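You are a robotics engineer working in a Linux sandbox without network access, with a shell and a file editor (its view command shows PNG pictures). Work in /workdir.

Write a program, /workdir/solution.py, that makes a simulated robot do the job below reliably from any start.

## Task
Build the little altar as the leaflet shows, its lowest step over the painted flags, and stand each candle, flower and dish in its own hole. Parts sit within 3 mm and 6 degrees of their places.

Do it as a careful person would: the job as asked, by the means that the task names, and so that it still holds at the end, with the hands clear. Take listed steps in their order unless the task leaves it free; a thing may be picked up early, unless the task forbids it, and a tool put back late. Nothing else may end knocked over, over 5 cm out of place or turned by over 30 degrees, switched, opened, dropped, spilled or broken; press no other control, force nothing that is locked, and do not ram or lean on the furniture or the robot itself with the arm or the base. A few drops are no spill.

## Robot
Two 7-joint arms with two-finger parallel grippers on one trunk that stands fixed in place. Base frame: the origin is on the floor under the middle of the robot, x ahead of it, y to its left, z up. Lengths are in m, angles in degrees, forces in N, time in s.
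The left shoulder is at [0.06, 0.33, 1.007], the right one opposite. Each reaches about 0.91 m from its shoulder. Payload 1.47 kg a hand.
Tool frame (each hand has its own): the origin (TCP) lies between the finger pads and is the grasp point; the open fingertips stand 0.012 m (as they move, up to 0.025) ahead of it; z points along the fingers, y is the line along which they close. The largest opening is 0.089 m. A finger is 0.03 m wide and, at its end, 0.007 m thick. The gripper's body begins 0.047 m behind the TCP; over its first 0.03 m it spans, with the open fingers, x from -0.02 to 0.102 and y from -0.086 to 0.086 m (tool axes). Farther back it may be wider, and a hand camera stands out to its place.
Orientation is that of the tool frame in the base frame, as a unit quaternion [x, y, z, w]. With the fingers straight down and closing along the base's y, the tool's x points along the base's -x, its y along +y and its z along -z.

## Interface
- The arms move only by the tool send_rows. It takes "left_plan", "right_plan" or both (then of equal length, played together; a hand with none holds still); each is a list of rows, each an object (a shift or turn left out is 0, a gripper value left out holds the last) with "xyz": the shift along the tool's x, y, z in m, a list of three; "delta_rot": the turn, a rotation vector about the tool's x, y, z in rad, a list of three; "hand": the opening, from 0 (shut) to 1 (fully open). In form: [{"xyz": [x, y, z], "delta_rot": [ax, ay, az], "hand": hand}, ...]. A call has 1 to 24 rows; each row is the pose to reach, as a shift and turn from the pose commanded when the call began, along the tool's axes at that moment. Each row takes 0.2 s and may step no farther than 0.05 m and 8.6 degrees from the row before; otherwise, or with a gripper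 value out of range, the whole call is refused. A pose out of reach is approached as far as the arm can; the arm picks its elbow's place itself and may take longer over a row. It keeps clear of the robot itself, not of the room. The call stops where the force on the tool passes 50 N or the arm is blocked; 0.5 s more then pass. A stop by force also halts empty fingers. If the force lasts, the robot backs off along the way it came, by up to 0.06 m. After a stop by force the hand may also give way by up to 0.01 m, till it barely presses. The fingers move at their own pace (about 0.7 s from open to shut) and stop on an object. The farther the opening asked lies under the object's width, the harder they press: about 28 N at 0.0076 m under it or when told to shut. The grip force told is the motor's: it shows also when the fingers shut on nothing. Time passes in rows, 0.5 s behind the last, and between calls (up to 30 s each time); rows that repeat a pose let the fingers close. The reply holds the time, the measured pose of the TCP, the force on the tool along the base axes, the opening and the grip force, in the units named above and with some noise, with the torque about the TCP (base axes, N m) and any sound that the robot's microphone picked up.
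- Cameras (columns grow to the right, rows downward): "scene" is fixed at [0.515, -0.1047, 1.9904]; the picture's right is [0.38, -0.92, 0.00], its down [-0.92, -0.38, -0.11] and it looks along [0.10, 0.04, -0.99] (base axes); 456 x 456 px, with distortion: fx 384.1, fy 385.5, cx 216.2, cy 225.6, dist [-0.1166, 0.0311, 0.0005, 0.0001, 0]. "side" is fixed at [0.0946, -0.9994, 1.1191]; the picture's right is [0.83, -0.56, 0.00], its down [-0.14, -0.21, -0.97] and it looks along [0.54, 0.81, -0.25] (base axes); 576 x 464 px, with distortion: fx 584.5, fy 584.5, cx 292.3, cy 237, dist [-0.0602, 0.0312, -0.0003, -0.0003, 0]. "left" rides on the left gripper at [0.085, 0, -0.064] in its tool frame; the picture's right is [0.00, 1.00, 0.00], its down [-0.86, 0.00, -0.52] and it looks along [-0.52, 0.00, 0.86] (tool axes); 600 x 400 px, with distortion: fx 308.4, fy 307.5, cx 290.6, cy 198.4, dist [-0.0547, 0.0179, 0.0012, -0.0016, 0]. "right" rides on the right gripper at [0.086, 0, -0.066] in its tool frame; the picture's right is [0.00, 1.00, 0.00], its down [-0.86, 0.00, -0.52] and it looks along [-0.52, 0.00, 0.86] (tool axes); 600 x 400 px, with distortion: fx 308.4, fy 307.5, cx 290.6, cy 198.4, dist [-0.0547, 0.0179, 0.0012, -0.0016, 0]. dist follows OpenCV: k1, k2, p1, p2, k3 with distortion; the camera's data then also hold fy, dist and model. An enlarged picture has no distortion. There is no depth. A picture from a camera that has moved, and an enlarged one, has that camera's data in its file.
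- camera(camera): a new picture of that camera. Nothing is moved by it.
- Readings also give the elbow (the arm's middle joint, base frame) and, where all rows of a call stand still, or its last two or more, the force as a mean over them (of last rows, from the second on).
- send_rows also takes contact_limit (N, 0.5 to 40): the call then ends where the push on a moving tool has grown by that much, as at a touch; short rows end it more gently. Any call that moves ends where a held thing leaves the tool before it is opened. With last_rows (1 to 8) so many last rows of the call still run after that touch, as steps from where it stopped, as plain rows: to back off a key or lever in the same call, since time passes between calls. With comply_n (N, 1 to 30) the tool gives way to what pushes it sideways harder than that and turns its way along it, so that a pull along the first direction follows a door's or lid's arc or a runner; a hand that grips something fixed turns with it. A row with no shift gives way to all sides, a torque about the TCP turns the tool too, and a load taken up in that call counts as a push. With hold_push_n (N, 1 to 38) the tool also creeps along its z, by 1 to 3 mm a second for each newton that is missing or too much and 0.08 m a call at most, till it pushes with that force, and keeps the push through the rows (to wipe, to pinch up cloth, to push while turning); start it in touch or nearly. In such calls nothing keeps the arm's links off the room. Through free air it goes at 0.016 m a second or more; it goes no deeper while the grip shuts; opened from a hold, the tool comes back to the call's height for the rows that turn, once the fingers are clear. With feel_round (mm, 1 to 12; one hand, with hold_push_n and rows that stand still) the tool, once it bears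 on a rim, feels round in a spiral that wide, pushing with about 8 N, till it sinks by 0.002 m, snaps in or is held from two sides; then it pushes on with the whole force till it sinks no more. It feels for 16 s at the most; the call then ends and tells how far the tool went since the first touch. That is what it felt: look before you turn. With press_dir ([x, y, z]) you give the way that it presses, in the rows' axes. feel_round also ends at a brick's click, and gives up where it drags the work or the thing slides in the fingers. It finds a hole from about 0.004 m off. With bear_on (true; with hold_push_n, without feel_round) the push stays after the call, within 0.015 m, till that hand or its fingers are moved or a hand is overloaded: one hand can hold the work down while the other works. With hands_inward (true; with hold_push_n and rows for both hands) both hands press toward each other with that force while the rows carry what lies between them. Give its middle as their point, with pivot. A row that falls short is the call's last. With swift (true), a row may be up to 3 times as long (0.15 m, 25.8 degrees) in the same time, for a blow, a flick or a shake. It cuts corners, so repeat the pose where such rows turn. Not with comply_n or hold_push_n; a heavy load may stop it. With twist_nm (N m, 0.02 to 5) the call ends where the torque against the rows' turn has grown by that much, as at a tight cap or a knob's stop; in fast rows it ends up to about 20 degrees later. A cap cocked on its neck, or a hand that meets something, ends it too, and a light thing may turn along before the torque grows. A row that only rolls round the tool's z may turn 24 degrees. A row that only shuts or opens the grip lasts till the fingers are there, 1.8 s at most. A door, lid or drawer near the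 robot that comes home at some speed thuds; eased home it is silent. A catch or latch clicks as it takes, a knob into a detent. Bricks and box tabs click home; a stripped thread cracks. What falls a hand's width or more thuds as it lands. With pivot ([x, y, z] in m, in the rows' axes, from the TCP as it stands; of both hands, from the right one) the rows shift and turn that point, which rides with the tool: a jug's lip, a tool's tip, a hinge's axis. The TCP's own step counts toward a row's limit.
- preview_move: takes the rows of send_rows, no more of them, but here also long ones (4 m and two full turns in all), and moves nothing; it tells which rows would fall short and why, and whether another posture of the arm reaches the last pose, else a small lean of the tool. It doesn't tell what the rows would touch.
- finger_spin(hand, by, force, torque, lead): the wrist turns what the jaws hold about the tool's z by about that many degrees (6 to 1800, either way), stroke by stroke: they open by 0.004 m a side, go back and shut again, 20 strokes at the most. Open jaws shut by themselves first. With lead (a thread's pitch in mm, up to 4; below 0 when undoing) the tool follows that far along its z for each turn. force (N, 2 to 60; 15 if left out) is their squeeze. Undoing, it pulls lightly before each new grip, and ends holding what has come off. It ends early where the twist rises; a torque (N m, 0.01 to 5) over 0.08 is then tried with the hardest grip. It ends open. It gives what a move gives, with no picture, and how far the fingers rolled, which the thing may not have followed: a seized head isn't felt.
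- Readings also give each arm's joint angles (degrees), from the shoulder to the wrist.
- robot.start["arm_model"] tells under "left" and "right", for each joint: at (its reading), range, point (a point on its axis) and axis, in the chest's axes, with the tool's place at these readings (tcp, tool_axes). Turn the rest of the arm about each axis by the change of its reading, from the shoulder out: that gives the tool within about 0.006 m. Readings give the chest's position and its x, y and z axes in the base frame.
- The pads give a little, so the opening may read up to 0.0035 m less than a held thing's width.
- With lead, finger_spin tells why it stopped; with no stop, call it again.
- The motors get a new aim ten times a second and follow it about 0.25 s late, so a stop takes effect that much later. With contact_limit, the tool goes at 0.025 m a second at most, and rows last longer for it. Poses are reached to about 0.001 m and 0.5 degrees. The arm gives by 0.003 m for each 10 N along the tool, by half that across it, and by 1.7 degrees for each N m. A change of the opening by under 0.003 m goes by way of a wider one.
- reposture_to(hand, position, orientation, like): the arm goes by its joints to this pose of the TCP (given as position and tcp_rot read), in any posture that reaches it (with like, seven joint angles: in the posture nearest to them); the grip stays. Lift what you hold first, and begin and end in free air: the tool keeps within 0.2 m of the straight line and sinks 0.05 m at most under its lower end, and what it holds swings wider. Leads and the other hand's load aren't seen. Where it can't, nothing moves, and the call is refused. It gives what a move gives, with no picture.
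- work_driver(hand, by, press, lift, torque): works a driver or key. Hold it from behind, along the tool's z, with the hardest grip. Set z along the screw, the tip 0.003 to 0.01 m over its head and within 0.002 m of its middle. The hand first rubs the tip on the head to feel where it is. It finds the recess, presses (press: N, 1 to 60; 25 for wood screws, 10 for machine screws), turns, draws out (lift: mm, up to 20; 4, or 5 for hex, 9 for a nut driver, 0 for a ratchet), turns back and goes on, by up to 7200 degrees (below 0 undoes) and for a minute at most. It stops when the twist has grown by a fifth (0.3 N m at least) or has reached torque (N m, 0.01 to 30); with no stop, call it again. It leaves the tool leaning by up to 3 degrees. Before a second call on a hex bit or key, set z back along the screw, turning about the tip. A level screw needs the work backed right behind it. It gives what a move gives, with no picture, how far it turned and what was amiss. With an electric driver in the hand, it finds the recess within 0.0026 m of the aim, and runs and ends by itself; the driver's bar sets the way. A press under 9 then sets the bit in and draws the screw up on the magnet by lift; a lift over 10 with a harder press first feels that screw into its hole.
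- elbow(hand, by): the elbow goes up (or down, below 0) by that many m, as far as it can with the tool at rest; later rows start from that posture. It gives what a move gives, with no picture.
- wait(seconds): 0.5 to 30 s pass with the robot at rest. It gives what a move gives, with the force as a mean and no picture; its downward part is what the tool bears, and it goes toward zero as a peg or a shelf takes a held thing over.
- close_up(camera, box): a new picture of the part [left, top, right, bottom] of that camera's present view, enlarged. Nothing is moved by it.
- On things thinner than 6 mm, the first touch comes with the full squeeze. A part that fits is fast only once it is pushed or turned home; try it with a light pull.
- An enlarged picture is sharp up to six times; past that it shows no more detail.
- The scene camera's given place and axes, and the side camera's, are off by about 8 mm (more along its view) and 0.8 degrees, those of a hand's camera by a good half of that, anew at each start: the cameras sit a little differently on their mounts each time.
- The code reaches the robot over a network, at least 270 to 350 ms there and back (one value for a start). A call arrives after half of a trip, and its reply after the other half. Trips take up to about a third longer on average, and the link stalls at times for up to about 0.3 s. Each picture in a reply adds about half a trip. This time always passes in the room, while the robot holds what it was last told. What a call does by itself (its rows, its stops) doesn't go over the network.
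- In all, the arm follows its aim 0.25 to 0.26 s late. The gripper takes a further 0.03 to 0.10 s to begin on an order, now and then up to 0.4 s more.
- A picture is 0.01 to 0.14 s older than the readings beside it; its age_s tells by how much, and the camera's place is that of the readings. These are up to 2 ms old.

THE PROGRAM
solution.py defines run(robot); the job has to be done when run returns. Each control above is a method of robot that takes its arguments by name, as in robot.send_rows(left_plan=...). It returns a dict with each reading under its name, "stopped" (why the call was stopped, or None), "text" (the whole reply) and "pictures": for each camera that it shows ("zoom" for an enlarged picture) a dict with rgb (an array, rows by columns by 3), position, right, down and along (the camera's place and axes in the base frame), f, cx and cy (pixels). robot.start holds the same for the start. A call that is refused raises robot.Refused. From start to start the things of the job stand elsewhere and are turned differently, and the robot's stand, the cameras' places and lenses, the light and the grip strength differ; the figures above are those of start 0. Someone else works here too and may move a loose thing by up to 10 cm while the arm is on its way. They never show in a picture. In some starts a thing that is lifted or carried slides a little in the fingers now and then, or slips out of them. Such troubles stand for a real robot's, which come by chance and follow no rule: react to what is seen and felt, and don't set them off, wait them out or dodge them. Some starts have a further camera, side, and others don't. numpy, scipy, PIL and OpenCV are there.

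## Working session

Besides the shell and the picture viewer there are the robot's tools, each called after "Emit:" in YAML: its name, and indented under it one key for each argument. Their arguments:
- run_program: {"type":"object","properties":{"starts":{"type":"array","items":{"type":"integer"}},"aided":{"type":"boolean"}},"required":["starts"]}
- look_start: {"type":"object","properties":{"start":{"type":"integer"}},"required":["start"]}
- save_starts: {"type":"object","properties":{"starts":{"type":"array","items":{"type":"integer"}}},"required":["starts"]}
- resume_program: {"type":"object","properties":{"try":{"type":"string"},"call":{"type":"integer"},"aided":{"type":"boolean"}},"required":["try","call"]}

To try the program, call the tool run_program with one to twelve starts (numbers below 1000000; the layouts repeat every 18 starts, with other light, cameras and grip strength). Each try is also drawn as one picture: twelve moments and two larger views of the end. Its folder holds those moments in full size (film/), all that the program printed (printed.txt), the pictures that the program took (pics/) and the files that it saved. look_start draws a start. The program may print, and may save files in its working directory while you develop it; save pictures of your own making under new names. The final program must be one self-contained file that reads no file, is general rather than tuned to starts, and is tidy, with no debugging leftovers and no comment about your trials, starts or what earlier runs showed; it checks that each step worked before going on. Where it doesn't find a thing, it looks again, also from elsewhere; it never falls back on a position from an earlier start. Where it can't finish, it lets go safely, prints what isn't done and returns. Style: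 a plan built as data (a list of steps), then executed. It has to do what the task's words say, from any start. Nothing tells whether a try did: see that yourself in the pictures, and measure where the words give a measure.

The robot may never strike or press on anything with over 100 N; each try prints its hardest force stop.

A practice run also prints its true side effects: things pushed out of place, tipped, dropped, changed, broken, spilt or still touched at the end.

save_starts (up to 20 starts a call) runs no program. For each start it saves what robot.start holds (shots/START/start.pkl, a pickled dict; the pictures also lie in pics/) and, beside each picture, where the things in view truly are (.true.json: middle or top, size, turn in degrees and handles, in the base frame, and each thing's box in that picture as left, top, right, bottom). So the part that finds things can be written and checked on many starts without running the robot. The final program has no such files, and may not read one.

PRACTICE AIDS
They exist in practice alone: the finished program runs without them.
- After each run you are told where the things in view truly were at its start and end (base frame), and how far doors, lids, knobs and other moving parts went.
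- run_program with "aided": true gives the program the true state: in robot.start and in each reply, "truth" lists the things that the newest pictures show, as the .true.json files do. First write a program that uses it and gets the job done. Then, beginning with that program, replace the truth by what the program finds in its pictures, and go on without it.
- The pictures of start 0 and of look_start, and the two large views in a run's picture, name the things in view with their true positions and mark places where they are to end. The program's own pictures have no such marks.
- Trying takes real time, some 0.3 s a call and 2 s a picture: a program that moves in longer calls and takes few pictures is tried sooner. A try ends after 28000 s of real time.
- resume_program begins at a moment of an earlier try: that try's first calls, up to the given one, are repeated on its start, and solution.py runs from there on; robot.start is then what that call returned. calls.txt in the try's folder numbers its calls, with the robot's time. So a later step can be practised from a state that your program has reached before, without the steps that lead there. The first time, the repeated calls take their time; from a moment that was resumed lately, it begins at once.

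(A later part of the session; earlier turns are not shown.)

View /workdir/v/a.png

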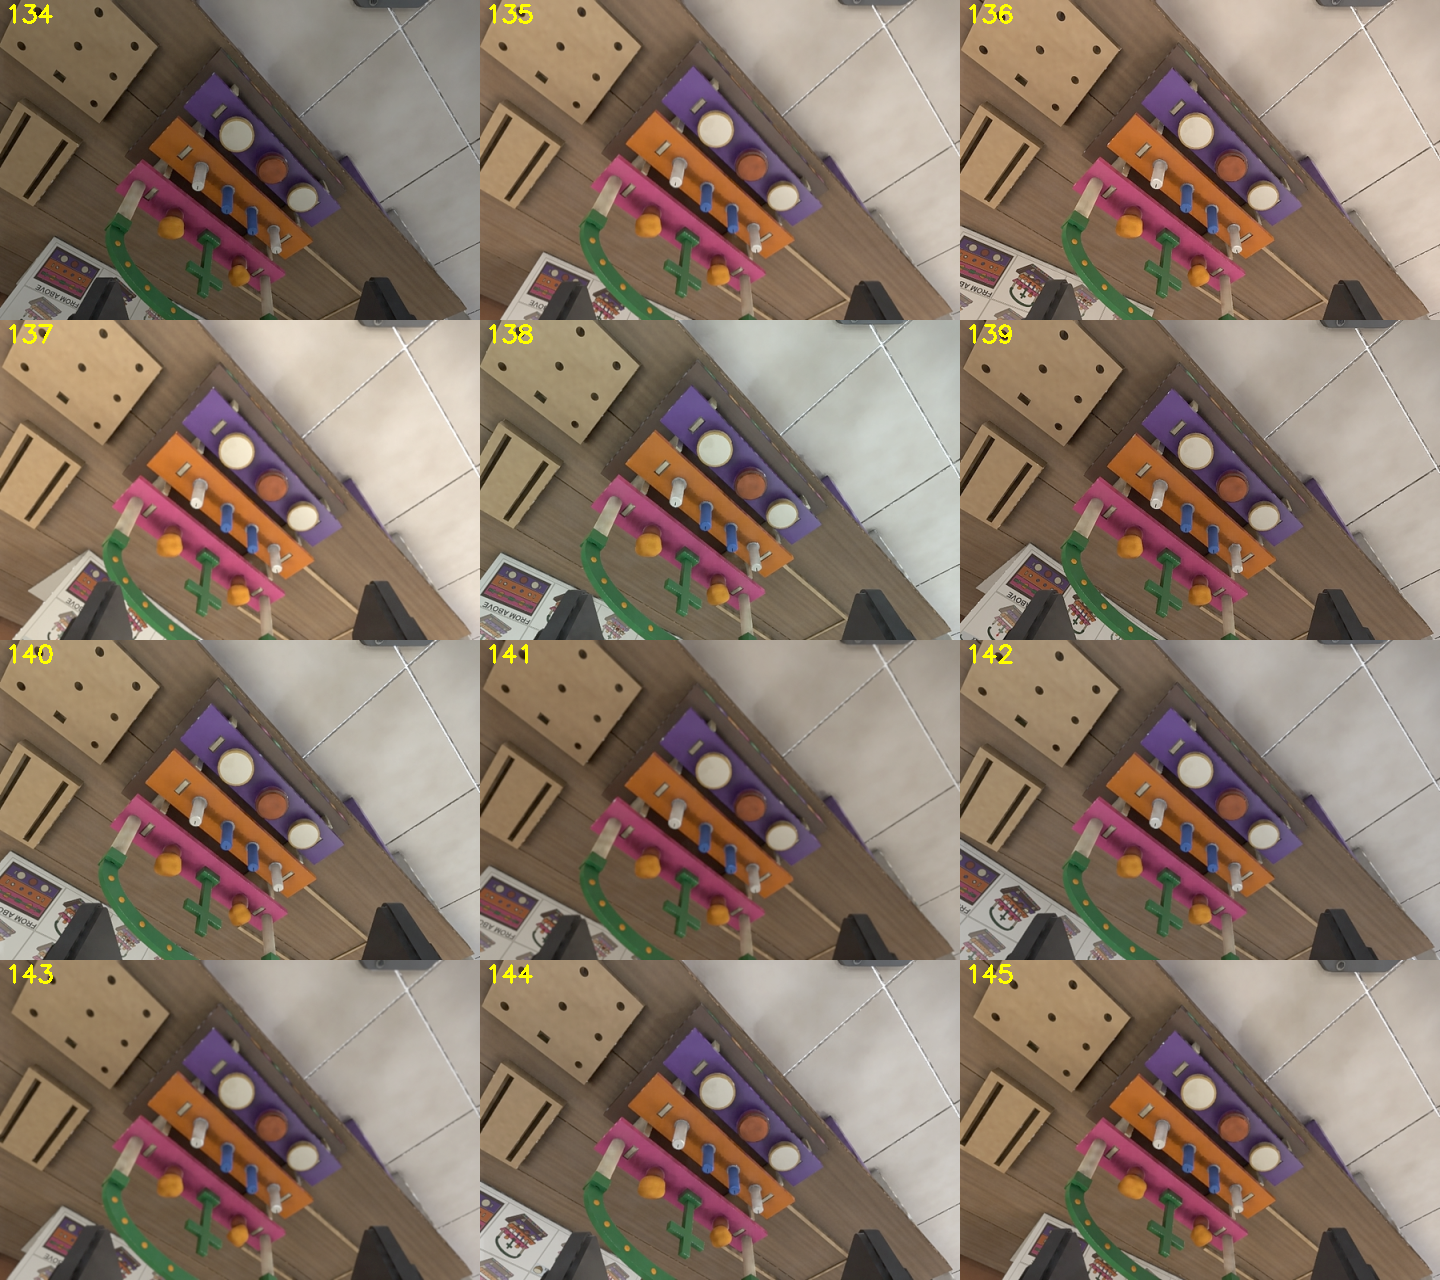

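View /workdir/runs/020_start144/film.png

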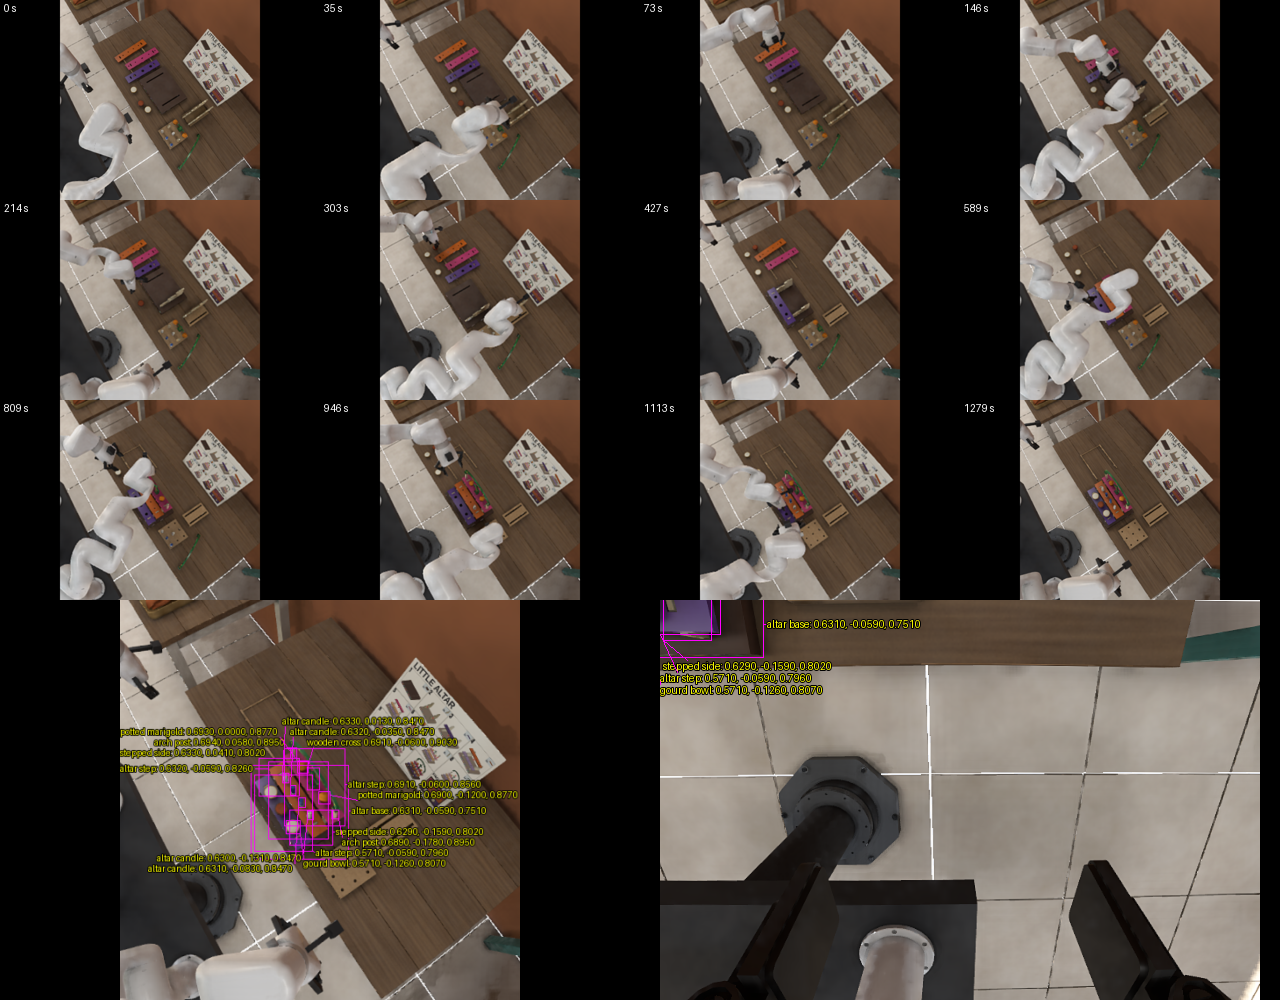

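```bash
cd /workdir; cat > /tmp/m.py <<'EOF'
import numpy as np
# base | side side step step step cross post marigold candle candle bowl post marigold candle candle  (x y in mm, from the run's report)
D={134:"628 -49 631 51 627 -149 569 -49 629 -49 689 -50 689 -50 691 68 688 -110 628 -121 630 -25 570 19 687 -168 690 10 630 23 629 -73",
135:"628 -60 630 40 626 -160 569 -59 628 -61 688 -62 688 -62 691 56 689 -2 627 -133 628 -36 571 8 685 -180 687 -122 630 11 628 -84",
136:"625 -59 624 -159 626 41 564 -59 624 -59 685 -59 684 -59 686 58 684 -120 624 -131 624 -34 565 9 683 -178 685 1 625 14 624 -82",
137:"628 -60 630 40 626 -160 568 -59 628 -60 688 -61 688 -61 691 57 689 -1 627 -132 628 -36 569 9 686 -179 687 -121 629 13 628 -83",
138:"627 -59 629 41 626 -159 568 -59 628 -59 688 -60 688 -60 690 57 689 0 628 -131 629 -35 569 9 687 -178 687 -120 629 13 628 -83",
139:"627 -61 628 39 627 -161 568 -60 627 -60 687 -61 687 -62 688 56 687 -2 627 -133 627 -36 568 8 687 -179 687 -121 628 12 628 -85",
140:"624 -61 626 39 624 -161 565 -60 624 -60 685 -61 684 -61 685 57 684 -121 624 -132 624 -37 564 -127 684 -179 684 -1 625 12 624 -84",
141:"631 -61 629 -161 632 39 571 -61 630 -61 691 -62 690 -62 692 55 691 -2 629 -133 631 -37 570 -129 689 -180 690 -122 632 11 630 -85",
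142:"628 -60 626 -160 630 40 568 -59 628 -60 688 -61 688 -61 690 57 689 -1 627 -132 629 -36 569 10 686 -179 687 -121 629 13 628 -83",
143:"629 -70 627 -170 631 30 569 -69 629 -69 689 -71 688 -70 690 48 690 -11 627 -142 630 -45 570 -1 687 -189 687 -130 631 3 629 -93",
144:"631 -59 633 41 629 -159 571 -59 632 -59 691 -60 691 -60 694 58 690 -120 630 -131 632 -35 571 -126 689 -178 693 0 633 13 631 -83",
145:"626 -70 625 -170 628 30 567 -69 627 -70 687 -71 687 -70 688 47 686 -131 628 2 627 -46 568 -1 685 -188 688 -11 625 -142 627 -94"}
S=np.array([(0,100),(0,-100),(-60,0),(0,0),(60,0),(60,60),(60,-60),(60,118),(60,-118),(0,24),(0,-24),(0,72),(0,-72),(-60,68),(-60,-68)])
for k,v in D.items():
    p=np.array(v.split(),float).reshape(-1,2); d=p[1]-p[2]; d*=np.sign(d[1]); a=np.arctan2(-d[0],d[1])
    q=(p[1:]-p[0])@np.array([[np.cos(a),-np.sin(a)],[np.sin(a),np.cos(a)]])
    print(k,'worst %.1f mm'%np.linalg.norm(q[:,None]-S,axis=2).min(1).max())
EOF
python3 /tmp/m.py; cat runs/020_start1{37,44,45}/printed.txt; grep -il "thud\|crack" runs/020*/calls.txt; head -5 runs/020_start137/calls.txt | cut -c1-200
```

```text
134 worst 1.6 mm
135 worst 2.0 mm
136 worst 1.6 mm
137 worst 1.1 mm
138 worst 2.1 mm
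139 worst 1.2 mm
140 worst 1.6 mm
141 worst 1.3 mm
142 worst 1.1 mm
143 worst 1.8 mm
144 worst 1.4 mm
145 worst 1.4 mm
Trouble in the step mount: the pink step slipped out of the fingers
The altar is built.
Trouble in the step mount: the orange step slipped out of the fingers
The altar is built.
Trouble in the step mount: the purple step slipped out of the fingers
The altar is built.
1 3.3 s reposture_to
2 6.8 s reposture_to
3 8.2 s wait
4 8.5 s close_up
5 10.1 s wait
```

Emit:
run_program:
  starts: [146,147,148,149,150,151,70004,70005,70006,70007,70008,70009]

```text
start 146: the program ran to its end; ended at 1212 s after 545 calls; force stops 0; side effects: none; picture: runs/021_start146/film.png
truly, at the start (base frame, m): altar base middle [0.796, -0.053, 0.751], turned -103.0 degrees; stepped side middle [0.845, -0.272, 0.8], turned -90.0 degrees; stepped side middle [0.845, -0.328, 0.8], turned -90.0 degrees; altar step middle [0.742, 0.174, 0.756], turned -3.0 degrees; altar step middle [0.683, 0.344, 0.754], turned 2.0 degrees; altar step middle [0.779, 0.26, 0.756], turned 1.0 degrees; wooden cross middle [0.695, -0.32, 0.799], turned -90.0 degrees; arch post middle [0.645, -0.27, 0.791], turned -90.0 degrees; potted marigold middle [0.695, -0.27, 0.772], turned -90.0 degrees; altar candle middle [0.645, -0.32, 0.773], turned -90.0 degrees; altar candle middle [0.595, -0.32, 0.773], turned -90.0 degrees; gourd bowl middle [0.562, 0.067, 0.753], turned -83.0 degrees; arch post middle [0.645, -0.37, 0.791], turned -90.0 degrees; potted marigold middle [0.695, -0.37, 0.772], turned -90.0 degrees; altar candle middle [0.595, -0.27, 0.773], turned -90.0 degrees; altar candle middle [0.595, -0.37, 0.773], turned -90.0 degrees
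truly, at the end (base frame, m): altar base middle [0.627, -0.061, 0.751], turned -91.0 degrees; stepped side middle [0.626, -0.161, 0.802], turned -91.0 degrees; stepped side middle [0.629, 0.039, 0.802], turned -91.0 degrees; altar step middle [0.568, -0.06, 0.796], turned -91.0 degrees; altar step middle [0.628, -0.06, 0.826], turned -91.0 degrees; altar step middle [0.688, -0.061, 0.856], turned -91.0 degrees; wooden cross middle [0.688, -0.061, 0.903], turned -91.0 degrees; arch post middle [0.69, 0.057, 0.895], turned -78.0 degrees; potted marigold middle [0.686, -0.121, 0.877], turned -77.0 degrees; altar candle middle [0.627, -0.132, 0.847], turned 5.0 degrees; altar candle middle [0.629, -0.037, 0.847], turned 10.0 degrees; gourd bowl middle [0.57, 0.008, 0.807], turned -125.0 degrees; arch post middle [0.685, -0.179, 0.895], turned -77.0 degrees; potted marigold middle [0.689, -0.001, 0.877], turned -30.0 degrees; altar candle middle [0.63, 0.012, 0.847], turned -6.0 degrees; altar candle middle [0.628, -0.085, 0.847], turned 12.0 degrees
The altar is built.

start 147: the program ran to its end; ended at 1248 s after 562 calls; force stops 0; side effects: none; picture: runs/021_start147/film.png
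truly, at the start (base frame, m): altar base middle [0.79, -0.061, 0.751], turned -92.0 degrees; stepped side middle [0.845, -0.272, 0.8], turned -90.0 degrees; stepped side middle [0.845, -0.328, 0.8], turned -90.0 degrees; altar step middle [0.737, 0.144, 0.756], turned -1.0 degrees; altar step middle [0.703, 0.343, 0.756], turned 1.0 degrees; altar step middle [0.706, 0.246, 0.756], turned 1.0 degrees; wooden cross middle [0.695, -0.32, 0.799], turned -90.0 degrees; arch post middle [0.645, -0.27, 0.791], turned -90.0 degrees; potted marigold middle [0.695, -0.27, 0.772], turned -90.0 degrees; altar candle middle [0.645, -0.32, 0.773], turned -90.0 degrees; altar candle middle [0.595, -0.32, 0.773], turned -90.0 degrees; gourd bowl middle [0.64, 0.061, 0.753], turned -90.0 degrees; arch post middle [0.645, -0.37, 0.791], turned -90.0 degrees; potted marigold middle [0.695, -0.37, 0.772], turned -90.0 degrees; altar candle middle [0.595, -0.27, 0.773], turned -90.0 degrees; altar candle middle [0.595, -0.37, 0.773], turned -90.0 degrees
truly, at the end (base frame, m): altar base middle [0.627, -0.077, 0.751], turned -91.0 degrees; stepped side middle [0.629, 0.023, 0.802], turned -91.0 degrees; stepped side middle [0.625, -0.177, 0.802], turned -91.0 degrees; altar step middle [0.566, -0.076, 0.796], turned -91.0 degrees; altar step middle [0.627, -0.077, 0.826], turned -91.0 degrees; altar step middle [0.687, -0.079, 0.856], turned -91.0 degrees; wooden cross middle [0.687, -0.079, 0.903], turned -91.0 degrees; arch post middle [0.689, 0.039, 0.895], turned -63.0 degrees; potted marigold middle [0.687, -0.019, 0.877], turned -150.0 degrees; altar candle middle [0.625, -0.149, 0.847], turned -12.0 degrees; altar candle middle [0.626, -0.101, 0.847], turned 8.0 degrees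; gourd bowl middle [0.568, -0.009, 0.807], turned -105.0 degrees; arch post middle [0.685, -0.196, 0.895], turned -74.0 degrees; potted marigold middle [0.685, -0.139, 0.877], turned -63.0 degrees; altar candle middle [0.628, -0.005, 0.847], turned -6.0 degrees; altar candle middle [0.627, -0.053, 0.847], turned 15.0 degrees
The altar is built.

start 148: the program ran to its end; ended at 1327 s after 584 calls; force stops 0; side effects: none; picture: runs/021_start148/film.png
truly, at the start (base frame, m): altar base middle [0.756, -0.061, 0.751], turned -86.0 degrees; stepped side middle [0.845, -0.272, 0.8], turned -90.0 degrees; stepped side middle [0.845, -0.328, 0.8], turned -90.0 degrees; altar step middle [0.7, 0.156, 0.756], turned -1.0 degrees; altar step middle [0.74, 0.347, 0.756], turned 0.0 degrees; altar step middle [0.723, 0.254, 0.756], turned 3.0 degrees; wooden cross middle [0.695, -0.32, 0.799], turned -90.0 degrees; arch post middle [0.645, -0.27, 0.791], turned -90.0 degrees; potted marigold middle [0.695, -0.27, 0.772], turned -90.0 degrees; altar candle middle [0.645, -0.32, 0.773], turned -90.0 degrees; altar candle middle [0.595, -0.32, 0.773], turned -90.0 degrees; gourd bowl middle [0.558, 0.063, 0.753], turned -84.0 degrees; arch post middle [0.645, -0.37, 0.791], turned -90.0 degrees; potted marigold middle [0.695, -0.37, 0.772], turned -90.0 degrees; altar candle middle [0.595, -0.27, 0.773], turned -90.0 degrees; altar candle middle [0.595, -0.37, 0.773], turned -90.0 degrees
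truly, at the end (base frame, m): altar base middle [0.627, -0.071, 0.751], turned -91.0 degrees; stepped side middle [0.628, 0.029, 0.802], turned -91.0 degrees; stepped side middle [0.626, -0.171, 0.802], turned -91.0 degrees; altar step middle [0.567, -0.07, 0.796], turned -90.0 degrees; altar step middle [0.627, -0.071, 0.826], turned -91.0 degrees; altar step middle [0.687, -0.072, 0.856], turned -91.0 degrees; wooden cross middle [0.687, -0.072, 0.903], turned -91.0 degrees; arch post middle [0.689, 0.046, 0.895], turned -55.0 degrees; potted marigold middle [0.688, -0.012, 0.877], turned -157.0 degrees; altar candle middle [0.627, 0.001, 0.847], turned -15.0 degrees; altar candle middle [0.626, -0.047, 0.847], turned -1.0 degrees; gourd bowl middle [0.568, -0.002, 0.807], turned -113.0 degrees; arch post middle [0.685, -0.19, 0.895], turned -80.0 degrees; potted marigold middle [0.686, -0.132, 0.877], turned -66.0 degrees; altar candle middle [0.626, -0.143, 0.847], turned -7.0 degrees; altar candle middle [0.626, -0.095, 0.847], turned 14.0 degrees
Trouble in the step draw_base: the fingers shut to 0 mm on the cream bowl
Trouble in the step mount: the purple step slipped out of the fingers
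The altar is built.

start 149: the program ran to its end; ended at 1204 s after 531 calls; force stops 0; side effects: none; picture: runs/021_start149/film.png
truly, at the start (base frame, m): altar base middle [0.775, -0.053, 0.751], turned -78.0 degrees; stepped side middle [0.845, -0.272, 0.8], turned -90.0 degrees; stepped side middle [0.845, -0.328, 0.8], turned -90.0 degrees; altar step middle [0.758, 0.167, 0.756], turned 4.0 degrees; altar step middle [0.76, 0.393, 0.754], turned -4.0 degrees; altar step middle [0.72, 0.299, 0.756], turned -1.0 degrees; wooden cross middle [0.695, -0.32, 0.799], turned -90.0 degrees; arch post middle [0.645, -0.27, 0.791], turned -90.0 degrees; potted marigold middle [0.695, -0.27, 0.772], turned -90.0 degrees; altar candle middle [0.645, -0.32, 0.773], turned -90.0 degrees; altar candle middle [0.595, -0.32, 0.773], turned -90.0 degrees; gourd bowl middle [0.602, 0.009, 0.753], turned -79.0 degrees; arch post middle [0.645, -0.37, 0.791], turned -90.0 degrees; potted marigold middle [0.695, -0.37, 0.772], turned -90.0 degrees; altar candle middle [0.595, -0.27, 0.773], turned -90.0 degrees; altar candle middle [0.595, -0.37, 0.773], turned -90.0 degrees
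truly, at the end (base frame, m): altar base middle [0.627, -0.06, 0.751], turned -91.0 degrees; stepped side middle [0.628, 0.04, 0.802], turned -91.0 degrees; stepped side middle [0.626, -0.16, 0.802], turned -91.0 degrees; altar step middle [0.568, -0.059, 0.796], turned -91.0 degrees; altar step middle [0.628, -0.06, 0.826], turned -91.0 degrees; altar step middle [0.687, -0.061, 0.856], turned -91.0 degrees; wooden cross middle [0.687, -0.061, 0.903], turned -91.0 degrees; arch post middle [0.688, 0.058, 0.895], turned -91.0 degrees; potted marigold middle [0.688, -0.001, 0.877], turned -58.0 degrees; altar candle middle [0.627, -0.132, 0.847], turned 3.0 degrees; altar candle middle [0.628, -0.084, 0.847], turned 8.0 degrees; gourd bowl middle [0.569, 0.009, 0.807], turned -112.0 degrees; arch post middle [0.686, -0.178, 0.895], turned -73.0 degrees; potted marigold middle [0.686, -0.121, 0.877], turned -61.0 degrees; altar candle middle [0.629, 0.012, 0.847], turned -2.0 degrees; altar candle middle [0.628, -0.036, 0.847], turned 17.0 degrees
The altar is built.

start 150: the program ran to its end; ended at 1233 s after 554 calls; force stops 0; side effects: none; picture: runs/021_start150/film.png
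truly, at the start (base frame, m): altar base middle [0.796, -0.059, 0.751], turned -74.0 degrees; stepped side middle [0.845, -0.272, 0.8], turned -90.0 degrees; stepped side middle [0.845, -0.328, 0.8], turned -90.0 degrees; altar step middle [0.755, 0.159, 0.756], turned 0.0 degrees; altar step middle [0.74, 0.347, 0.756], turned 0.0 degrees; altar step middle [0.778, 0.248, 0.756], turned -4.0 degrees; wooden cross middle [0.695, -0.32, 0.799], turned -90.0 degrees; arch post middle [0.645, -0.27, 0.791], turned -90.0 degrees; potted marigold middle [0.695, -0.27, 0.772], turned -90.0 degrees; altar candle middle [0.645, -0.32, 0.773], turned -90.0 degrees; altar candle middle [0.595, -0.32, 0.773], turned -90.0 degrees; gourd bowl middle [0.593, 0.06, 0.753], turned -71.0 degrees; arch post middle [0.645, -0.37, 0.791], turned -90.0 degrees; potted marigold middle [0.695, -0.37, 0.772], turned -90.0 degrees; altar candle middle [0.595, -0.27, 0.773], turned -90.0 degrees; altar candle middle [0.595, -0.37, 0.773], turned -90.0 degrees
truly, at the end (base frame, m): altar base middle [0.627, -0.059, 0.751], turned -90.0 degrees; stepped side middle [0.625, -0.16, 0.802], turned -90.0 degrees; stepped side middle [0.627, 0.04, 0.802], turned -90.0 degrees; altar step middle [0.566, -0.059, 0.796], turned -91.0 degrees; altar step middle [0.626, -0.06, 0.826], turned -91.0 degrees; altar step middle [0.686, -0.06, 0.856], turned -90.0 degrees; wooden cross middle [0.686, -0.059, 0.903], turned -91.0 degrees; arch post middle [0.686, 0.059, 0.895], turned -90.0 degrees; potted marigold middle [0.686, 0.0, 0.877], turned -58.0 degrees; altar candle middle [0.626, -0.132, 0.847], turned 10.0 degrees; altar candle middle [0.627, -0.036, 0.847], turned 0.0 degrees; gourd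 bowl middle [0.567, 0.008, 0.807], turned -95.0 degrees; arch post middle [0.685, -0.178, 0.895], turned -72.0 degrees; potted marigold middle [0.685, -0.119, 0.877], turned -66.0 degrees; altar candle middle [0.627, 0.012, 0.847], turned -2.0 degrees; altar candle middle [0.626, -0.084, 0.847], turned 17.0 degrees
Trouble in the step mount: the fingers shut to 0 mm on the red pot
The altar is built.

start 151: the program ran to its end; ended at 1250 s after 552 calls; force stops 0; side effects: none; picture: runs/021_start151/film.png
truly, at the start (base frame, m): altar base middle [0.745, -0.062, 0.751], turned -92.0 degrees; stepped side middle [0.845, -0.272, 0.8], turned -90.0 degrees; stepped side middle [0.845, -0.328, 0.8], turned -90.0 degrees; altar step middle [0.744, 0.166, 0.756], turned 5.0 degrees; altar step middle [0.705, 0.368, 0.756], turned -1.0 degrees; altar step middle [0.755, 0.258, 0.756], turned 0.0 degrees; wooden cross middle [0.695, -0.32, 0.799], turned -90.0 degrees; arch post middle [0.645, -0.27, 0.791], turned -90.0 degrees; potted marigold middle [0.695, -0.27, 0.772], turned -90.0 degrees; altar candle middle [0.645, -0.32, 0.773], turned -90.0 degrees; altar candle middle [0.595, -0.32, 0.773], turned -90.0 degrees; gourd bowl middle [0.574, 0.074, 0.753], turned -88.0 degrees; arch post middle [0.645, -0.37, 0.791], turned -90.0 degrees; potted marigold middle [0.695, -0.37, 0.772], turned -90.0 degrees; altar candle middle [0.595, -0.27, 0.773], turned -90.0 degrees; altar candle middle [0.595, -0.37, 0.773], turned -90.0 degrees
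truly, at the end (base frame, m): altar base middle [0.628, -0.056, 0.751], turned -91.0 degrees; stepped side middle [0.63, 0.044, 0.802], turned -91.0 degrees; stepped side middle [0.627, -0.156, 0.802], turned -91.0 degrees; altar step middle [0.569, -0.055, 0.796], turned -91.0 degrees; altar step middle [0.628, -0.056, 0.826], turned -91.0 degrees; altar step middle [0.688, -0.057, 0.856], turned -91.0 degrees; wooden cross middle [0.688, -0.057, 0.903], turned -91.0 degrees; arch post middle [0.691, 0.061, 0.895], turned -91.0 degrees; potted marigold middle [0.687, -0.117, 0.877], turned -77.0 degrees; altar candle middle [0.627, -0.129, 0.847], turned 6.0 degrees; altar candle middle [0.629, -0.032, 0.847], turned -1.0 degrees; gourd bowl middle [0.568, -0.122, 0.807], turned -122.0 degrees; arch post middle [0.686, -0.175, 0.895], turned -76.0 degrees; potted marigold middle [0.69, 0.003, 0.877], turned -33.0 degrees; altar candle middle [0.63, 0.015, 0.847], turned 8.0 degrees; altar candle middle [0.628, -0.08, 0.847], turned 15.0 degrees
Trouble in the step draw_base: the fingers shut to 0 mm on the cream bowl
The altar is built.

start 70004: the program ran to its end; ended at 1203 s after 552 calls; force stops 0; side effects: none; picture: runs/021_start70004/film.png
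truly, at the start (base frame, m): altar base middle [0.796, -0.053, 0.751], turned -103.0 degrees; stepped side middle [0.845, -0.272, 0.8], turned -90.0 degrees; stepped side middle [0.845, -0.328, 0.8], turned -90.0 degrees; altar step middle [0.742, 0.174, 0.756], turned -3.0 degrees; altar step middle [0.683, 0.344, 0.754], turned 2.0 degrees; altar step middle [0.779, 0.26, 0.756], turned 1.0 degrees; wooden cross middle [0.695, -0.32, 0.799], turned -90.0 degrees; arch post middle [0.645, -0.27, 0.791], turned -90.0 degrees; potted marigold middle [0.695, -0.27, 0.772], turned -90.0 degrees; altar candle middle [0.645, -0.32, 0.773], turned -90.0 degrees; altar candle middle [0.595, -0.32, 0.773], turned -90.0 degrees; gourd bowl middle [0.562, 0.067, 0.753], turned -83.0 degrees; arch post middle [0.645, -0.37, 0.791], turned -90.0 degrees; potted marigold middle [0.695, -0.37, 0.772], turned -90.0 degrees; altar candle middle [0.595, -0.27, 0.773], turned -90.0 degrees; altar candle middle [0.595, -0.37, 0.773], turned -90.0 degrees
truly, at the end (base frame, m): altar base middle [0.627, -0.06, 0.751], turned -91.0 degrees; stepped side middle [0.626, -0.16, 0.802], turned -91.0 degrees; stepped side middle [0.629, 0.04, 0.802], turned -91.0 degrees; altar step middle [0.568, -0.058, 0.796], turned -91.0 degrees; altar step middle [0.627, -0.06, 0.826], turned -91.0 degrees; altar step middle [0.687, -0.06, 0.856], turned -91.0 degrees; wooden cross middle [0.687, -0.06, 0.903], turned -91.0 degrees; arch post middle [0.689, 0.058, 0.895], turned -90.0 degrees; potted marigold middle [0.688, -0.001, 0.877], turned -47.0 degrees; altar candle middle [0.625, -0.132, 0.847], turned 6.0 degrees; altar candle middle [0.627, -0.036, 0.847], turned 13.0 degrees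; gourd bowl middle [0.57, 0.01, 0.807], turned -117.0 degrees; arch post middle [0.685, -0.179, 0.895], turned -74.0 degrees; potted marigold middle [0.686, -0.121, 0.877], turned -63.0 degrees; altar candle middle [0.628, 0.013, 0.847], turned 5.0 degrees; altar candle middle [0.626, -0.084, 0.847], turned 16.0 degrees
The altar is built.

start 70005: the program ran to its end; ended at 1335 s after 575 calls; force stops 0; side effects: none; picture: runs/021_start70005/film.png
truly, at the start (base frame, m): altar base middle [0.79, -0.061, 0.751], turned -92.0 degrees; stepped side middle [0.845, -0.272, 0.8], turned -90.0 degrees; stepped side middle [0.845, -0.328, 0.8], turned -90.0 degrees; altar step middle [0.737, 0.144, 0.756], turned -1.0 degrees; altar step middle [0.703, 0.343, 0.756], turned 1.0 degrees; altar step middle [0.706, 0.246, 0.756], turned 1.0 degrees; wooden cross middle [0.695, -0.32, 0.799], turned -90.0 degrees; arch post middle [0.645, -0.27, 0.791], turned -90.0 degrees; potted marigold middle [0.695, -0.27, 0.772], turned -90.0 degrees; altar candle middle [0.645, -0.32, 0.773], turned -90.0 degrees; altar candle middle [0.595, -0.32, 0.773], turned -90.0 degrees; gourd bowl middle [0.64, 0.061, 0.753], turned -90.0 degrees; arch post middle [0.645, -0.37, 0.791], turned -90.0 degrees; potted marigold middle [0.695, -0.37, 0.772], turned -90.0 degrees; altar candle middle [0.595, -0.27, 0.773], turned -90.0 degrees; altar candle middle [0.595, -0.37, 0.773], turned -90.0 degrees
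truly, at the end (base frame, m): altar base middle [0.629, -0.061, 0.751], turned -91.0 degrees; stepped side middle [0.631, 0.039, 0.802], turned -91.0 degrees; stepped side middle [0.628, -0.161, 0.802], turned -91.0 degrees; altar step middle [0.57, -0.059, 0.796], turned -91.0 degrees; altar step middle [0.629, -0.061, 0.826], turned -91.0 degrees; altar step middle [0.689, -0.062, 0.856], turned -91.0 degrees; wooden cross middle [0.689, -0.062, 0.903], turned -91.0 degrees; arch post middle [0.687, -0.18, 0.895], turned -87.0 degrees; potted marigold middle [0.69, -0.002, 0.877], turned -61.0 degrees; altar candle middle [0.628, -0.132, 0.847], turned 11.0 degrees; altar candle middle [0.63, -0.037, 0.847], turned 0.0 degrees; gourd bowl middle [0.571, 0.008, 0.807], turned -123.0 degrees; arch post middle [0.691, 0.056, 0.895], turned -33.0 degrees; potted marigold middle [0.688, -0.122, 0.877], turned -59.0 degrees; altar candle middle [0.631, 0.012, 0.847], turned -7.0 degrees; altar candle middle [0.629, -0.084, 0.847], turned 11.0 degrees
Trouble in the step mount: the fingers shut to 0 mm on the cream bowl
The altar is built.

start 70006: the program ran to its end; ended at 450 s after 174 calls; force stops 0; side effects: none; picture: runs/021_start70006/film.png
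truly, at the start (base frame, m): altar base middle [0.756, -0.061, 0.751], turned -86.0 degrees; stepped side middle [0.845, -0.272, 0.8], turned -90.0 degrees; stepped side middle [0.845, -0.328, 0.8], turned -90.0 degrees; altar step middle [0.7, 0.156, 0.756], turned -1.0 degrees; altar step middle [0.74, 0.347, 0.756], turned 0.0 degrees; altar step middle [0.723, 0.254, 0.756], turned 3.0 degrees; wooden cross middle [0.695, -0.32, 0.799], turned -90.0 degrees; arch post middle [0.645, -0.27, 0.791], turned -90.0 degrees; potted marigold middle [0.695, -0.27, 0.772], turned -90.0 degrees; altar candle middle [0.645, -0.32, 0.773], turned -90.0 degrees; altar candle middle [0.595, -0.32, 0.773], turned -90.0 degrees; gourd bowl middle [0.558, 0.063, 0.753], turned -84.0 degrees; arch post middle [0.645, -0.37, 0.791], turned -90.0 degrees; potted marigold middle [0.695, -0.37, 0.772], turned -90.0 degrees; altar candle middle [0.595, -0.27, 0.773], turned -90.0 degrees; altar candle middle [0.595, -0.37, 0.773], turned -90.0 degrees
truly, at the end (base frame, m): altar base middle [0.756, -0.061, 0.751], turned -86.0 degrees; stepped side middle [0.845, -0.272, 0.8], turned -90.0 degrees; stepped side middle [0.763, -0.161, 0.802], turned -86.0 degrees; altar step middle [0.7, 0.156, 0.756], turned -1.0 degrees; altar step middle [0.74, 0.347, 0.756], turned 0.0 degrees; altar step middle [0.723, 0.254, 0.756], turned 3.0 degrees; wooden cross middle [0.695, -0.32, 0.799], turned -90.0 degrees; arch post middle [0.645, -0.27, 0.791], turned -90.0 degrees; potted marigold middle [0.695, -0.27, 0.772], turned -90.0 degrees; altar candle middle [0.645, -0.32, 0.773], turned -90.0 degrees; altar candle middle [0.595, -0.32, 0.773], turned -90.0 degrees; gourd bowl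 middle [0.57, 0.438, 0.753], turned -44.0 degrees; arch post middle [0.645, -0.37, 0.791], turned -90.0 degrees; potted marigold middle [0.695, -0.37, 0.772], turned -90.0 degrees; altar candle middle [0.595, -0.27, 0.773], turned -90.0 degrees; altar candle middle [0.595, -0.37, 0.773], turned -90.0 degrees
Trouble in the step draw_base: the fingers shut to 0 mm on the cream bowl
Trouble in the step draw_base: the cream bowl can't be brought to a better place
Trouble in the step draw_base: the cream bowl can't be brought to a better place
Trouble in the step draw_base: the cream bowl can't be brought to a better place
Trouble in the step draw_base: the cream bowl can't be brought to a better place
Trouble in the step draw_base: the cream bowl can't be brought to a better place
Stopped, because the cream bowl can't be brought to a better place. Not done:
   draw_base
   mount wood side at (0, 100, 22)
   mount purple step at (-60, 0, 52)
   mount orange step at (0, 0, 82)
   mount pink step at (60, 0, 112)
   mount green cross at (60, 0, 120)
   mount yellow marigold at (60, -60, 120)
   mount yellow marigold at (60, 60, 120)
   mount wood post at (60, -118, 120)
   mount wood post at (60, 118, 120)
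   mount green arch at (60, 0, 190)
   mount white candle at (0, -72, 90)
   mount blue candle at (0, -24, 90)
   mount blue candle at (0, 24, 90)
   mount white candle at (0, 72, 90)
   mount red pot at (-60, 0, 60)
   mount cream bowl at (-60, -68, 60)
   mount cream bowl at (-60, 68, 60)
   inspect

start 70007: the program ran to its end; ended at 1217 s after 537 calls; force stops 0; side effects: none; picture: runs/021_start70007/film.png
truly, at the start (base frame, m): altar base middle [0.775, -0.053, 0.751], turned -78.0 degrees; stepped side middle [0.845, -0.272, 0.8], turned -90.0 degrees; stepped side middle [0.845, -0.328, 0.8], turned -90.0 degrees; altar step middle [0.758, 0.167, 0.756], turned 4.0 degrees; altar step middle [0.76, 0.393, 0.754], turned -4.0 degrees; altar step middle [0.72, 0.299, 0.756], turned -1.0 degrees; wooden cross middle [0.695, -0.32, 0.799], turned -90.0 degrees; arch post middle [0.645, -0.27, 0.791], turned -90.0 degrees; potted marigold middle [0.695, -0.27, 0.772], turned -90.0 degrees; altar candle middle [0.645, -0.32, 0.773], turned -90.0 degrees; altar candle middle [0.595, -0.32, 0.773], turned -90.0 degrees; gourd bowl middle [0.602, 0.009, 0.753], turned -79.0 degrees; arch post middle [0.645, -0.37, 0.791], turned -90.0 degrees; potted marigold middle [0.695, -0.37, 0.772], turned -90.0 degrees; altar candle middle [0.595, -0.27, 0.773], turned -90.0 degrees; altar candle middle [0.595, -0.37, 0.773], turned -90.0 degrees
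truly, at the end (base frame, m): altar base middle [0.624, -0.061, 0.751], turned -90.0 degrees; stepped side middle [0.625, 0.039, 0.802], turned -91.0 degrees; stepped side middle [0.623, -0.161, 0.802], turned -91.0 degrees; altar step middle [0.564, -0.06, 0.796], turned -91.0 degrees; altar step middle [0.625, -0.061, 0.826], turned -91.0 degrees; altar step middle [0.684, -0.061, 0.856], turned -91.0 degrees; wooden cross middle [0.684, -0.061, 0.903], turned -91.0 degrees; arch post middle [0.686, 0.056, 0.895], turned -78.0 degrees; potted marigold middle [0.685, -0.001, 0.877], turned -59.0 degrees; altar candle middle [0.624, -0.133, 0.847], turned 9.0 degrees; altar candle middle [0.625, -0.037, 0.847], turned -1.0 degrees; gourd bowl middle [0.566, 0.008, 0.807], turned -94.0 degrees; arch post middle [0.683, -0.18, 0.895], turned -78.0 degrees; potted marigold middle [0.683, -0.121, 0.877], turned -62.0 degrees; altar candle middle [0.626, 0.011, 0.847], turned 0.0 degrees; altar candle middle [0.624, -0.085, 0.847], turned 14.0 degrees
The altar is built.

start 70008: the program ran to its end; ended at 1321 s after 595 calls; force stops 0; side effects: none; picture: runs/021_start70008/film.png
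truly, at the start (base frame, m): altar base middle [0.796, -0.059, 0.751], turned -74.0 degrees; stepped side middle [0.845, -0.272, 0.8], turned -90.0 degrees; stepped side middle [0.845, -0.328, 0.8], turned -90.0 degrees; altar step middle [0.755, 0.159, 0.756], turned 0.0 degrees; altar step middle [0.74, 0.347, 0.756], turned 0.0 degrees; altar step middle [0.778, 0.248, 0.756], turned -4.0 degrees; wooden cross middle [0.695, -0.32, 0.799], turned -90.0 degrees; arch post middle [0.645, -0.27, 0.791], turned -90.0 degrees; potted marigold middle [0.695, -0.27, 0.772], turned -90.0 degrees; altar candle middle [0.645, -0.32, 0.773], turned -90.0 degrees; altar candle middle [0.595, -0.32, 0.773], turned -90.0 degrees; gourd bowl middle [0.593, 0.06, 0.753], turned -71.0 degrees; arch post middle [0.645, -0.37, 0.791], turned -90.0 degrees; potted marigold middle [0.695, -0.37, 0.772], turned -90.0 degrees; altar candle middle [0.595, -0.27, 0.773], turned -90.0 degrees; altar candle middle [0.595, -0.37, 0.773], turned -90.0 degrees
truly, at the end (base frame, m): altar base middle [0.626, -0.062, 0.751], turned -90.0 degrees; stepped side middle [0.625, -0.162, 0.802], turned -91.0 degrees; stepped side middle [0.627, 0.038, 0.802], turned -90.0 degrees; altar step middle [0.567, -0.061, 0.796], turned -91.0 degrees; altar step middle [0.626, -0.061, 0.826], turned -91.0 degrees; altar step middle [0.686, -0.062, 0.856], turned -91.0 degrees; wooden cross middle [0.686, -0.062, 0.903], turned -91.0 degrees; arch post middle [0.688, 0.056, 0.895], turned -80.0 degrees; potted marigold middle [0.687, -0.002, 0.877], turned -61.0 degrees; altar candle middle [0.625, -0.133, 0.847], turned -7.0 degrees; altar candle middle [0.626, -0.037, 0.847], turned 1.0 degrees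; gourd bowl middle [0.568, 0.008, 0.807], turned -103.0 degrees; arch post middle [0.684, -0.18, 0.895], turned -75.0 degrees; potted marigold middle [0.685, -0.122, 0.877], turned -60.0 degrees; altar candle middle [0.626, 0.01, 0.847], turned 0.0 degrees; altar candle middle [0.626, -0.085, 0.847], turned 14.0 degrees
Trouble in the step mount: the fingers shut to 0 mm on the red pot
The altar is built.

start 70009: the program ran to its end; ended at 1252 s after 545 calls; force stops 0; side effects: none; picture: runs/021_start70009/film.png
truly, at the start (base frame, m): altar base middle [0.745, -0.062, 0.751], turned -92.0 degrees; stepped side middle [0.845, -0.272, 0.8], turned -90.0 degrees; stepped side middle [0.845, -0.328, 0.8], turned -90.0 degrees; altar step middle [0.744, 0.166, 0.756], turned 5.0 degrees; altar step middle [0.705, 0.368, 0.756], turned -1.0 degrees; altar step middle [0.755, 0.258, 0.756], turned 0.0 degrees; wooden cross middle [0.695, -0.32, 0.799], turned -90.0 degrees; arch post middle [0.645, -0.27, 0.791], turned -90.0 degrees; potted marigold middle [0.695, -0.27, 0.772], turned -90.0 degrees; altar candle middle [0.645, -0.32, 0.773], turned -90.0 degrees; altar candle middle [0.595, -0.32, 0.773], turned -90.0 degrees; gourd bowl middle [0.574, 0.074, 0.753], turned -88.0 degrees; arch post middle [0.645, -0.37, 0.791], turned -90.0 degrees; potted marigold middle [0.695, -0.37, 0.772], turned -90.0 degrees; altar candle middle [0.595, -0.27, 0.773], turned -90.0 degrees; altar candle middle [0.595, -0.37, 0.773], turned -90.0 degrees
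truly, at the end (base frame, m): altar base middle [0.629, -0.058, 0.751], turned -91.0 degrees; stepped side middle [0.63, 0.042, 0.802], turned -91.0 degrees; stepped side middle [0.628, -0.158, 0.802], turned -91.0 degrees; altar step middle [0.569, -0.057, 0.796], turned -91.0 degrees; altar step middle [0.629, -0.059, 0.826], turned -91.0 degrees; altar step middle [0.689, -0.059, 0.856], turned -91.0 degrees; wooden cross middle [0.689, -0.06, 0.903], turned -91.0 degrees; arch post middle [0.691, 0.059, 0.895], turned -88.0 degrees; potted marigold middle [0.687, -0.12, 0.877], turned -76.0 degrees; altar candle middle [0.627, -0.13, 0.847], turned 11.0 degrees; altar candle middle [0.629, -0.035, 0.847], turned 10.0 degrees; gourd bowl middle [0.57, 0.01, 0.807], turned -131.0 degrees; arch post middle [0.687, -0.177, 0.895], turned -79.0 degrees; potted marigold middle [0.69, 0.0, 0.877], turned -31.0 degrees; altar candle middle [0.63, 0.013, 0.847], turned 0.0 degrees; altar candle middle [0.628, -0.083, 0.847], turned 14.0 degrees
The altar is built.
```

```bash
cd /workdir; cat /tmp/p.py; echo; cat /tmp/l.sh; echo; sed -n 60,112p runs/021_start70006/calls.txt | tr '\n' ';'; ls runs/021_start70006/pics/*.png | xargs -n1 basename | tr '\n' ' '
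```

```text
import cv2,glob,os,sys,numpy as np
def P(d,i):
    f=sorted(glob.glob(f'/workdir/runs/{d}/pics/*_zoom.png'),key=lambda f:int(os.path.basename(f).split('_')[0]))[i-1]; return cv2.resize(cv2.imread(f),(600,400))
I=[P(*(a.split(':')[0],int(a.split(':')[1]))) for a in sys.argv[1:]]
c=2 if len(I)<=4 else 3
while len(I)%c: I.append(I[0]*0)
im=np.vstack([np.hstack(I[i:i+c]) for i in range(0,len(I),c)])
cv2.imwrite('/workdir/v/a.png',im if c==2 else cv2.resize(im,None,fx=.8,fy=.8,interpolation=cv2.INTER_AREA))

#!/bin/bash
# l.sh RUN from to
sed -n "$2,$3p" /workdir/runs/$1/log.txt | grep -v "  trial" | sed 's/stopped in row \([0-9]*\).*/row \1/; s/array//g; s/  */ /g' | cut -c1-${4:-190}

60 154.2 s send_rows;61 155.7 s send_rows;62 158.7 s send_rows;63 160.1 s wait;64 160.5 s close_up;65 161.0 s close_up;66 167.2 s send_rows;67 168.5 s wait;68 168.8 s close_up;69 170.5 s send_rows;70 173.3 s send_rows;71 175.3 s send_rows;72 177.5 s send_rows;73 179.3 s send_rows;74 183.3 s send_rows;75 185.4 s send_rows;76 188.4 s send_rows;77 189.9 s send_rows;78 192.3 s send_rows;79 195.5 s send_rows;80 196.9 s wait;81 197.2 s close_up;82 198.8 s send_rows;83 201.7 s send_rows;84 203.3 s send_rows;85 205.1 s send_rows;86 207.9 s send_rows;87 209.7 s send_rows;88 212.8 s send_rows;89 218.7 s send_rows;90 220.0 s wait;91 220.3 s close_up;92 225.3 s send_rows;93 226.7 s wait;94 227.0 s close_up;95 230.8 s send_rows;96 232.1 s wait;97 232.4 s close_up;98 236.0 s send_rows;99 237.4 s wait;100 237.8 s close_up;101 248.4 s send_rows;102 249.7 s wait;103 250.0 s close_up;104 251.6 s send_rows;105 254.5 s send_rows;106 256.5 s send_rows;107 258.8 s send_rows;108 260.6 s send_rows;109 265.7 s send_rows;110 268.4 s send_rows;111 271.4 s send_rows;112 272.9 s send_rows;000_left.png 000_right.png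 000_scene.png 000_side.png 005_zoom.png 007_zoom.png 009_zoom.png 015_zoom.png 019_zoom.png 023_zoom.png 026_zoom.png 030_zoom.png 038_zoom.png 042_zoom.png 046_zoom.png 050_zoom.png 054_zoom.png 061_zoom.png 074_zoom.png 075_zoom.png 082_zoom.png 083_zoom.png 087_zoom.png 102_zoom.png 114_zoom.png 118_zoom.png 121_zoom.png 125_zoom.png 128_zoom.png 149_zoom.png 152_zoom.png 155_zoom.png 159_zoom.png 165_zoom.png 168_zoom.png 171_zoom.png 175_zoom.png 181_zoom.png 184_zoom.png 187_zoom.png 190_zoom.png 197_zoom.png 200_zoom.png 203_zoom.png 207_zoom.png 
```

View /workdir/runs/021_start70006/film.png

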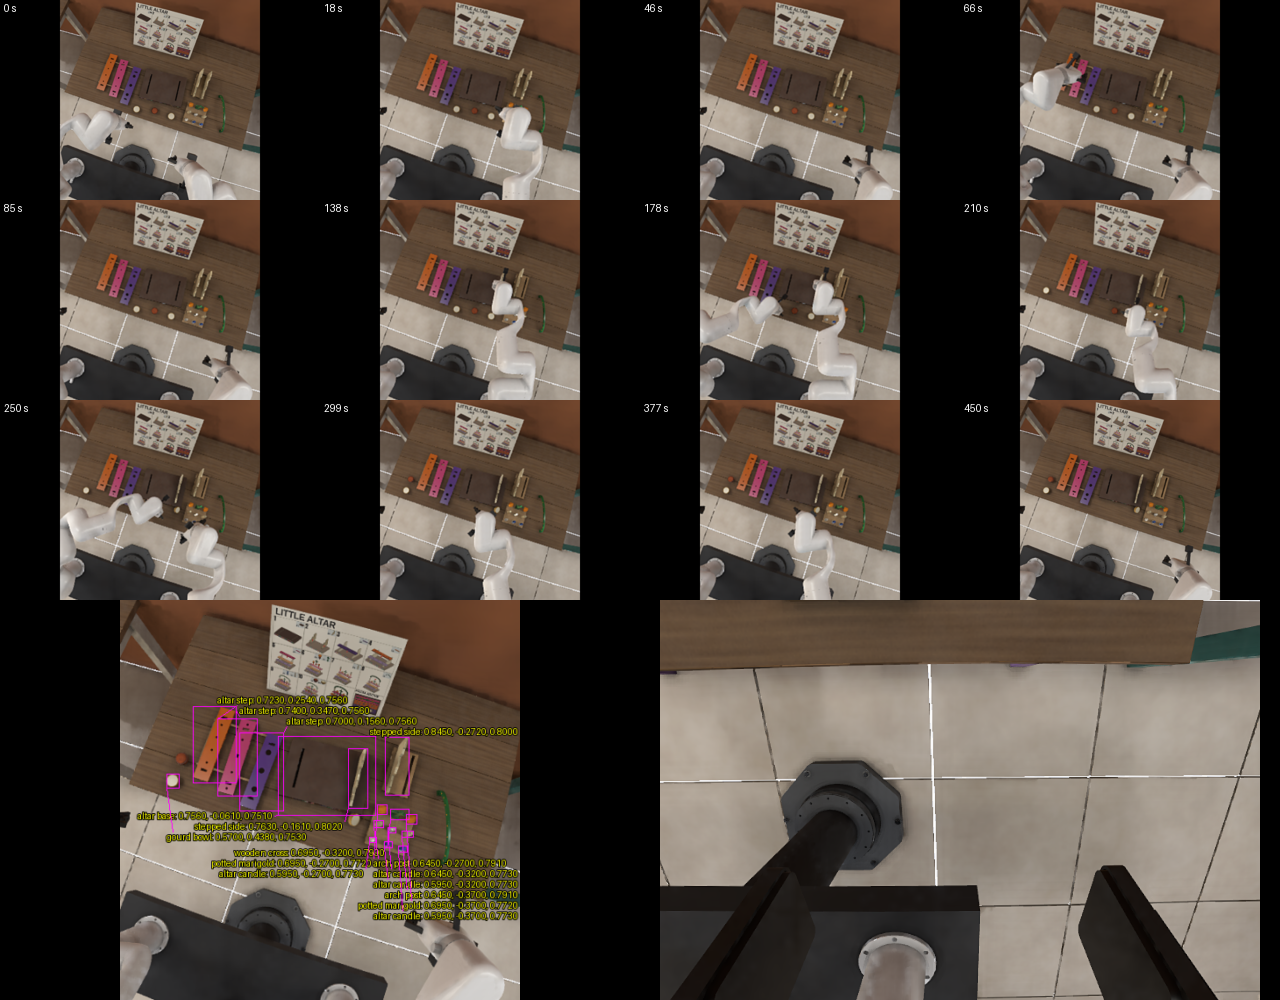

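```bash
cd /workdir; python3 /tmp/p.py 021_start70006:20 021_start70006:21 021_start70006:22 021_start70006:23
```

```text
(no output)
```

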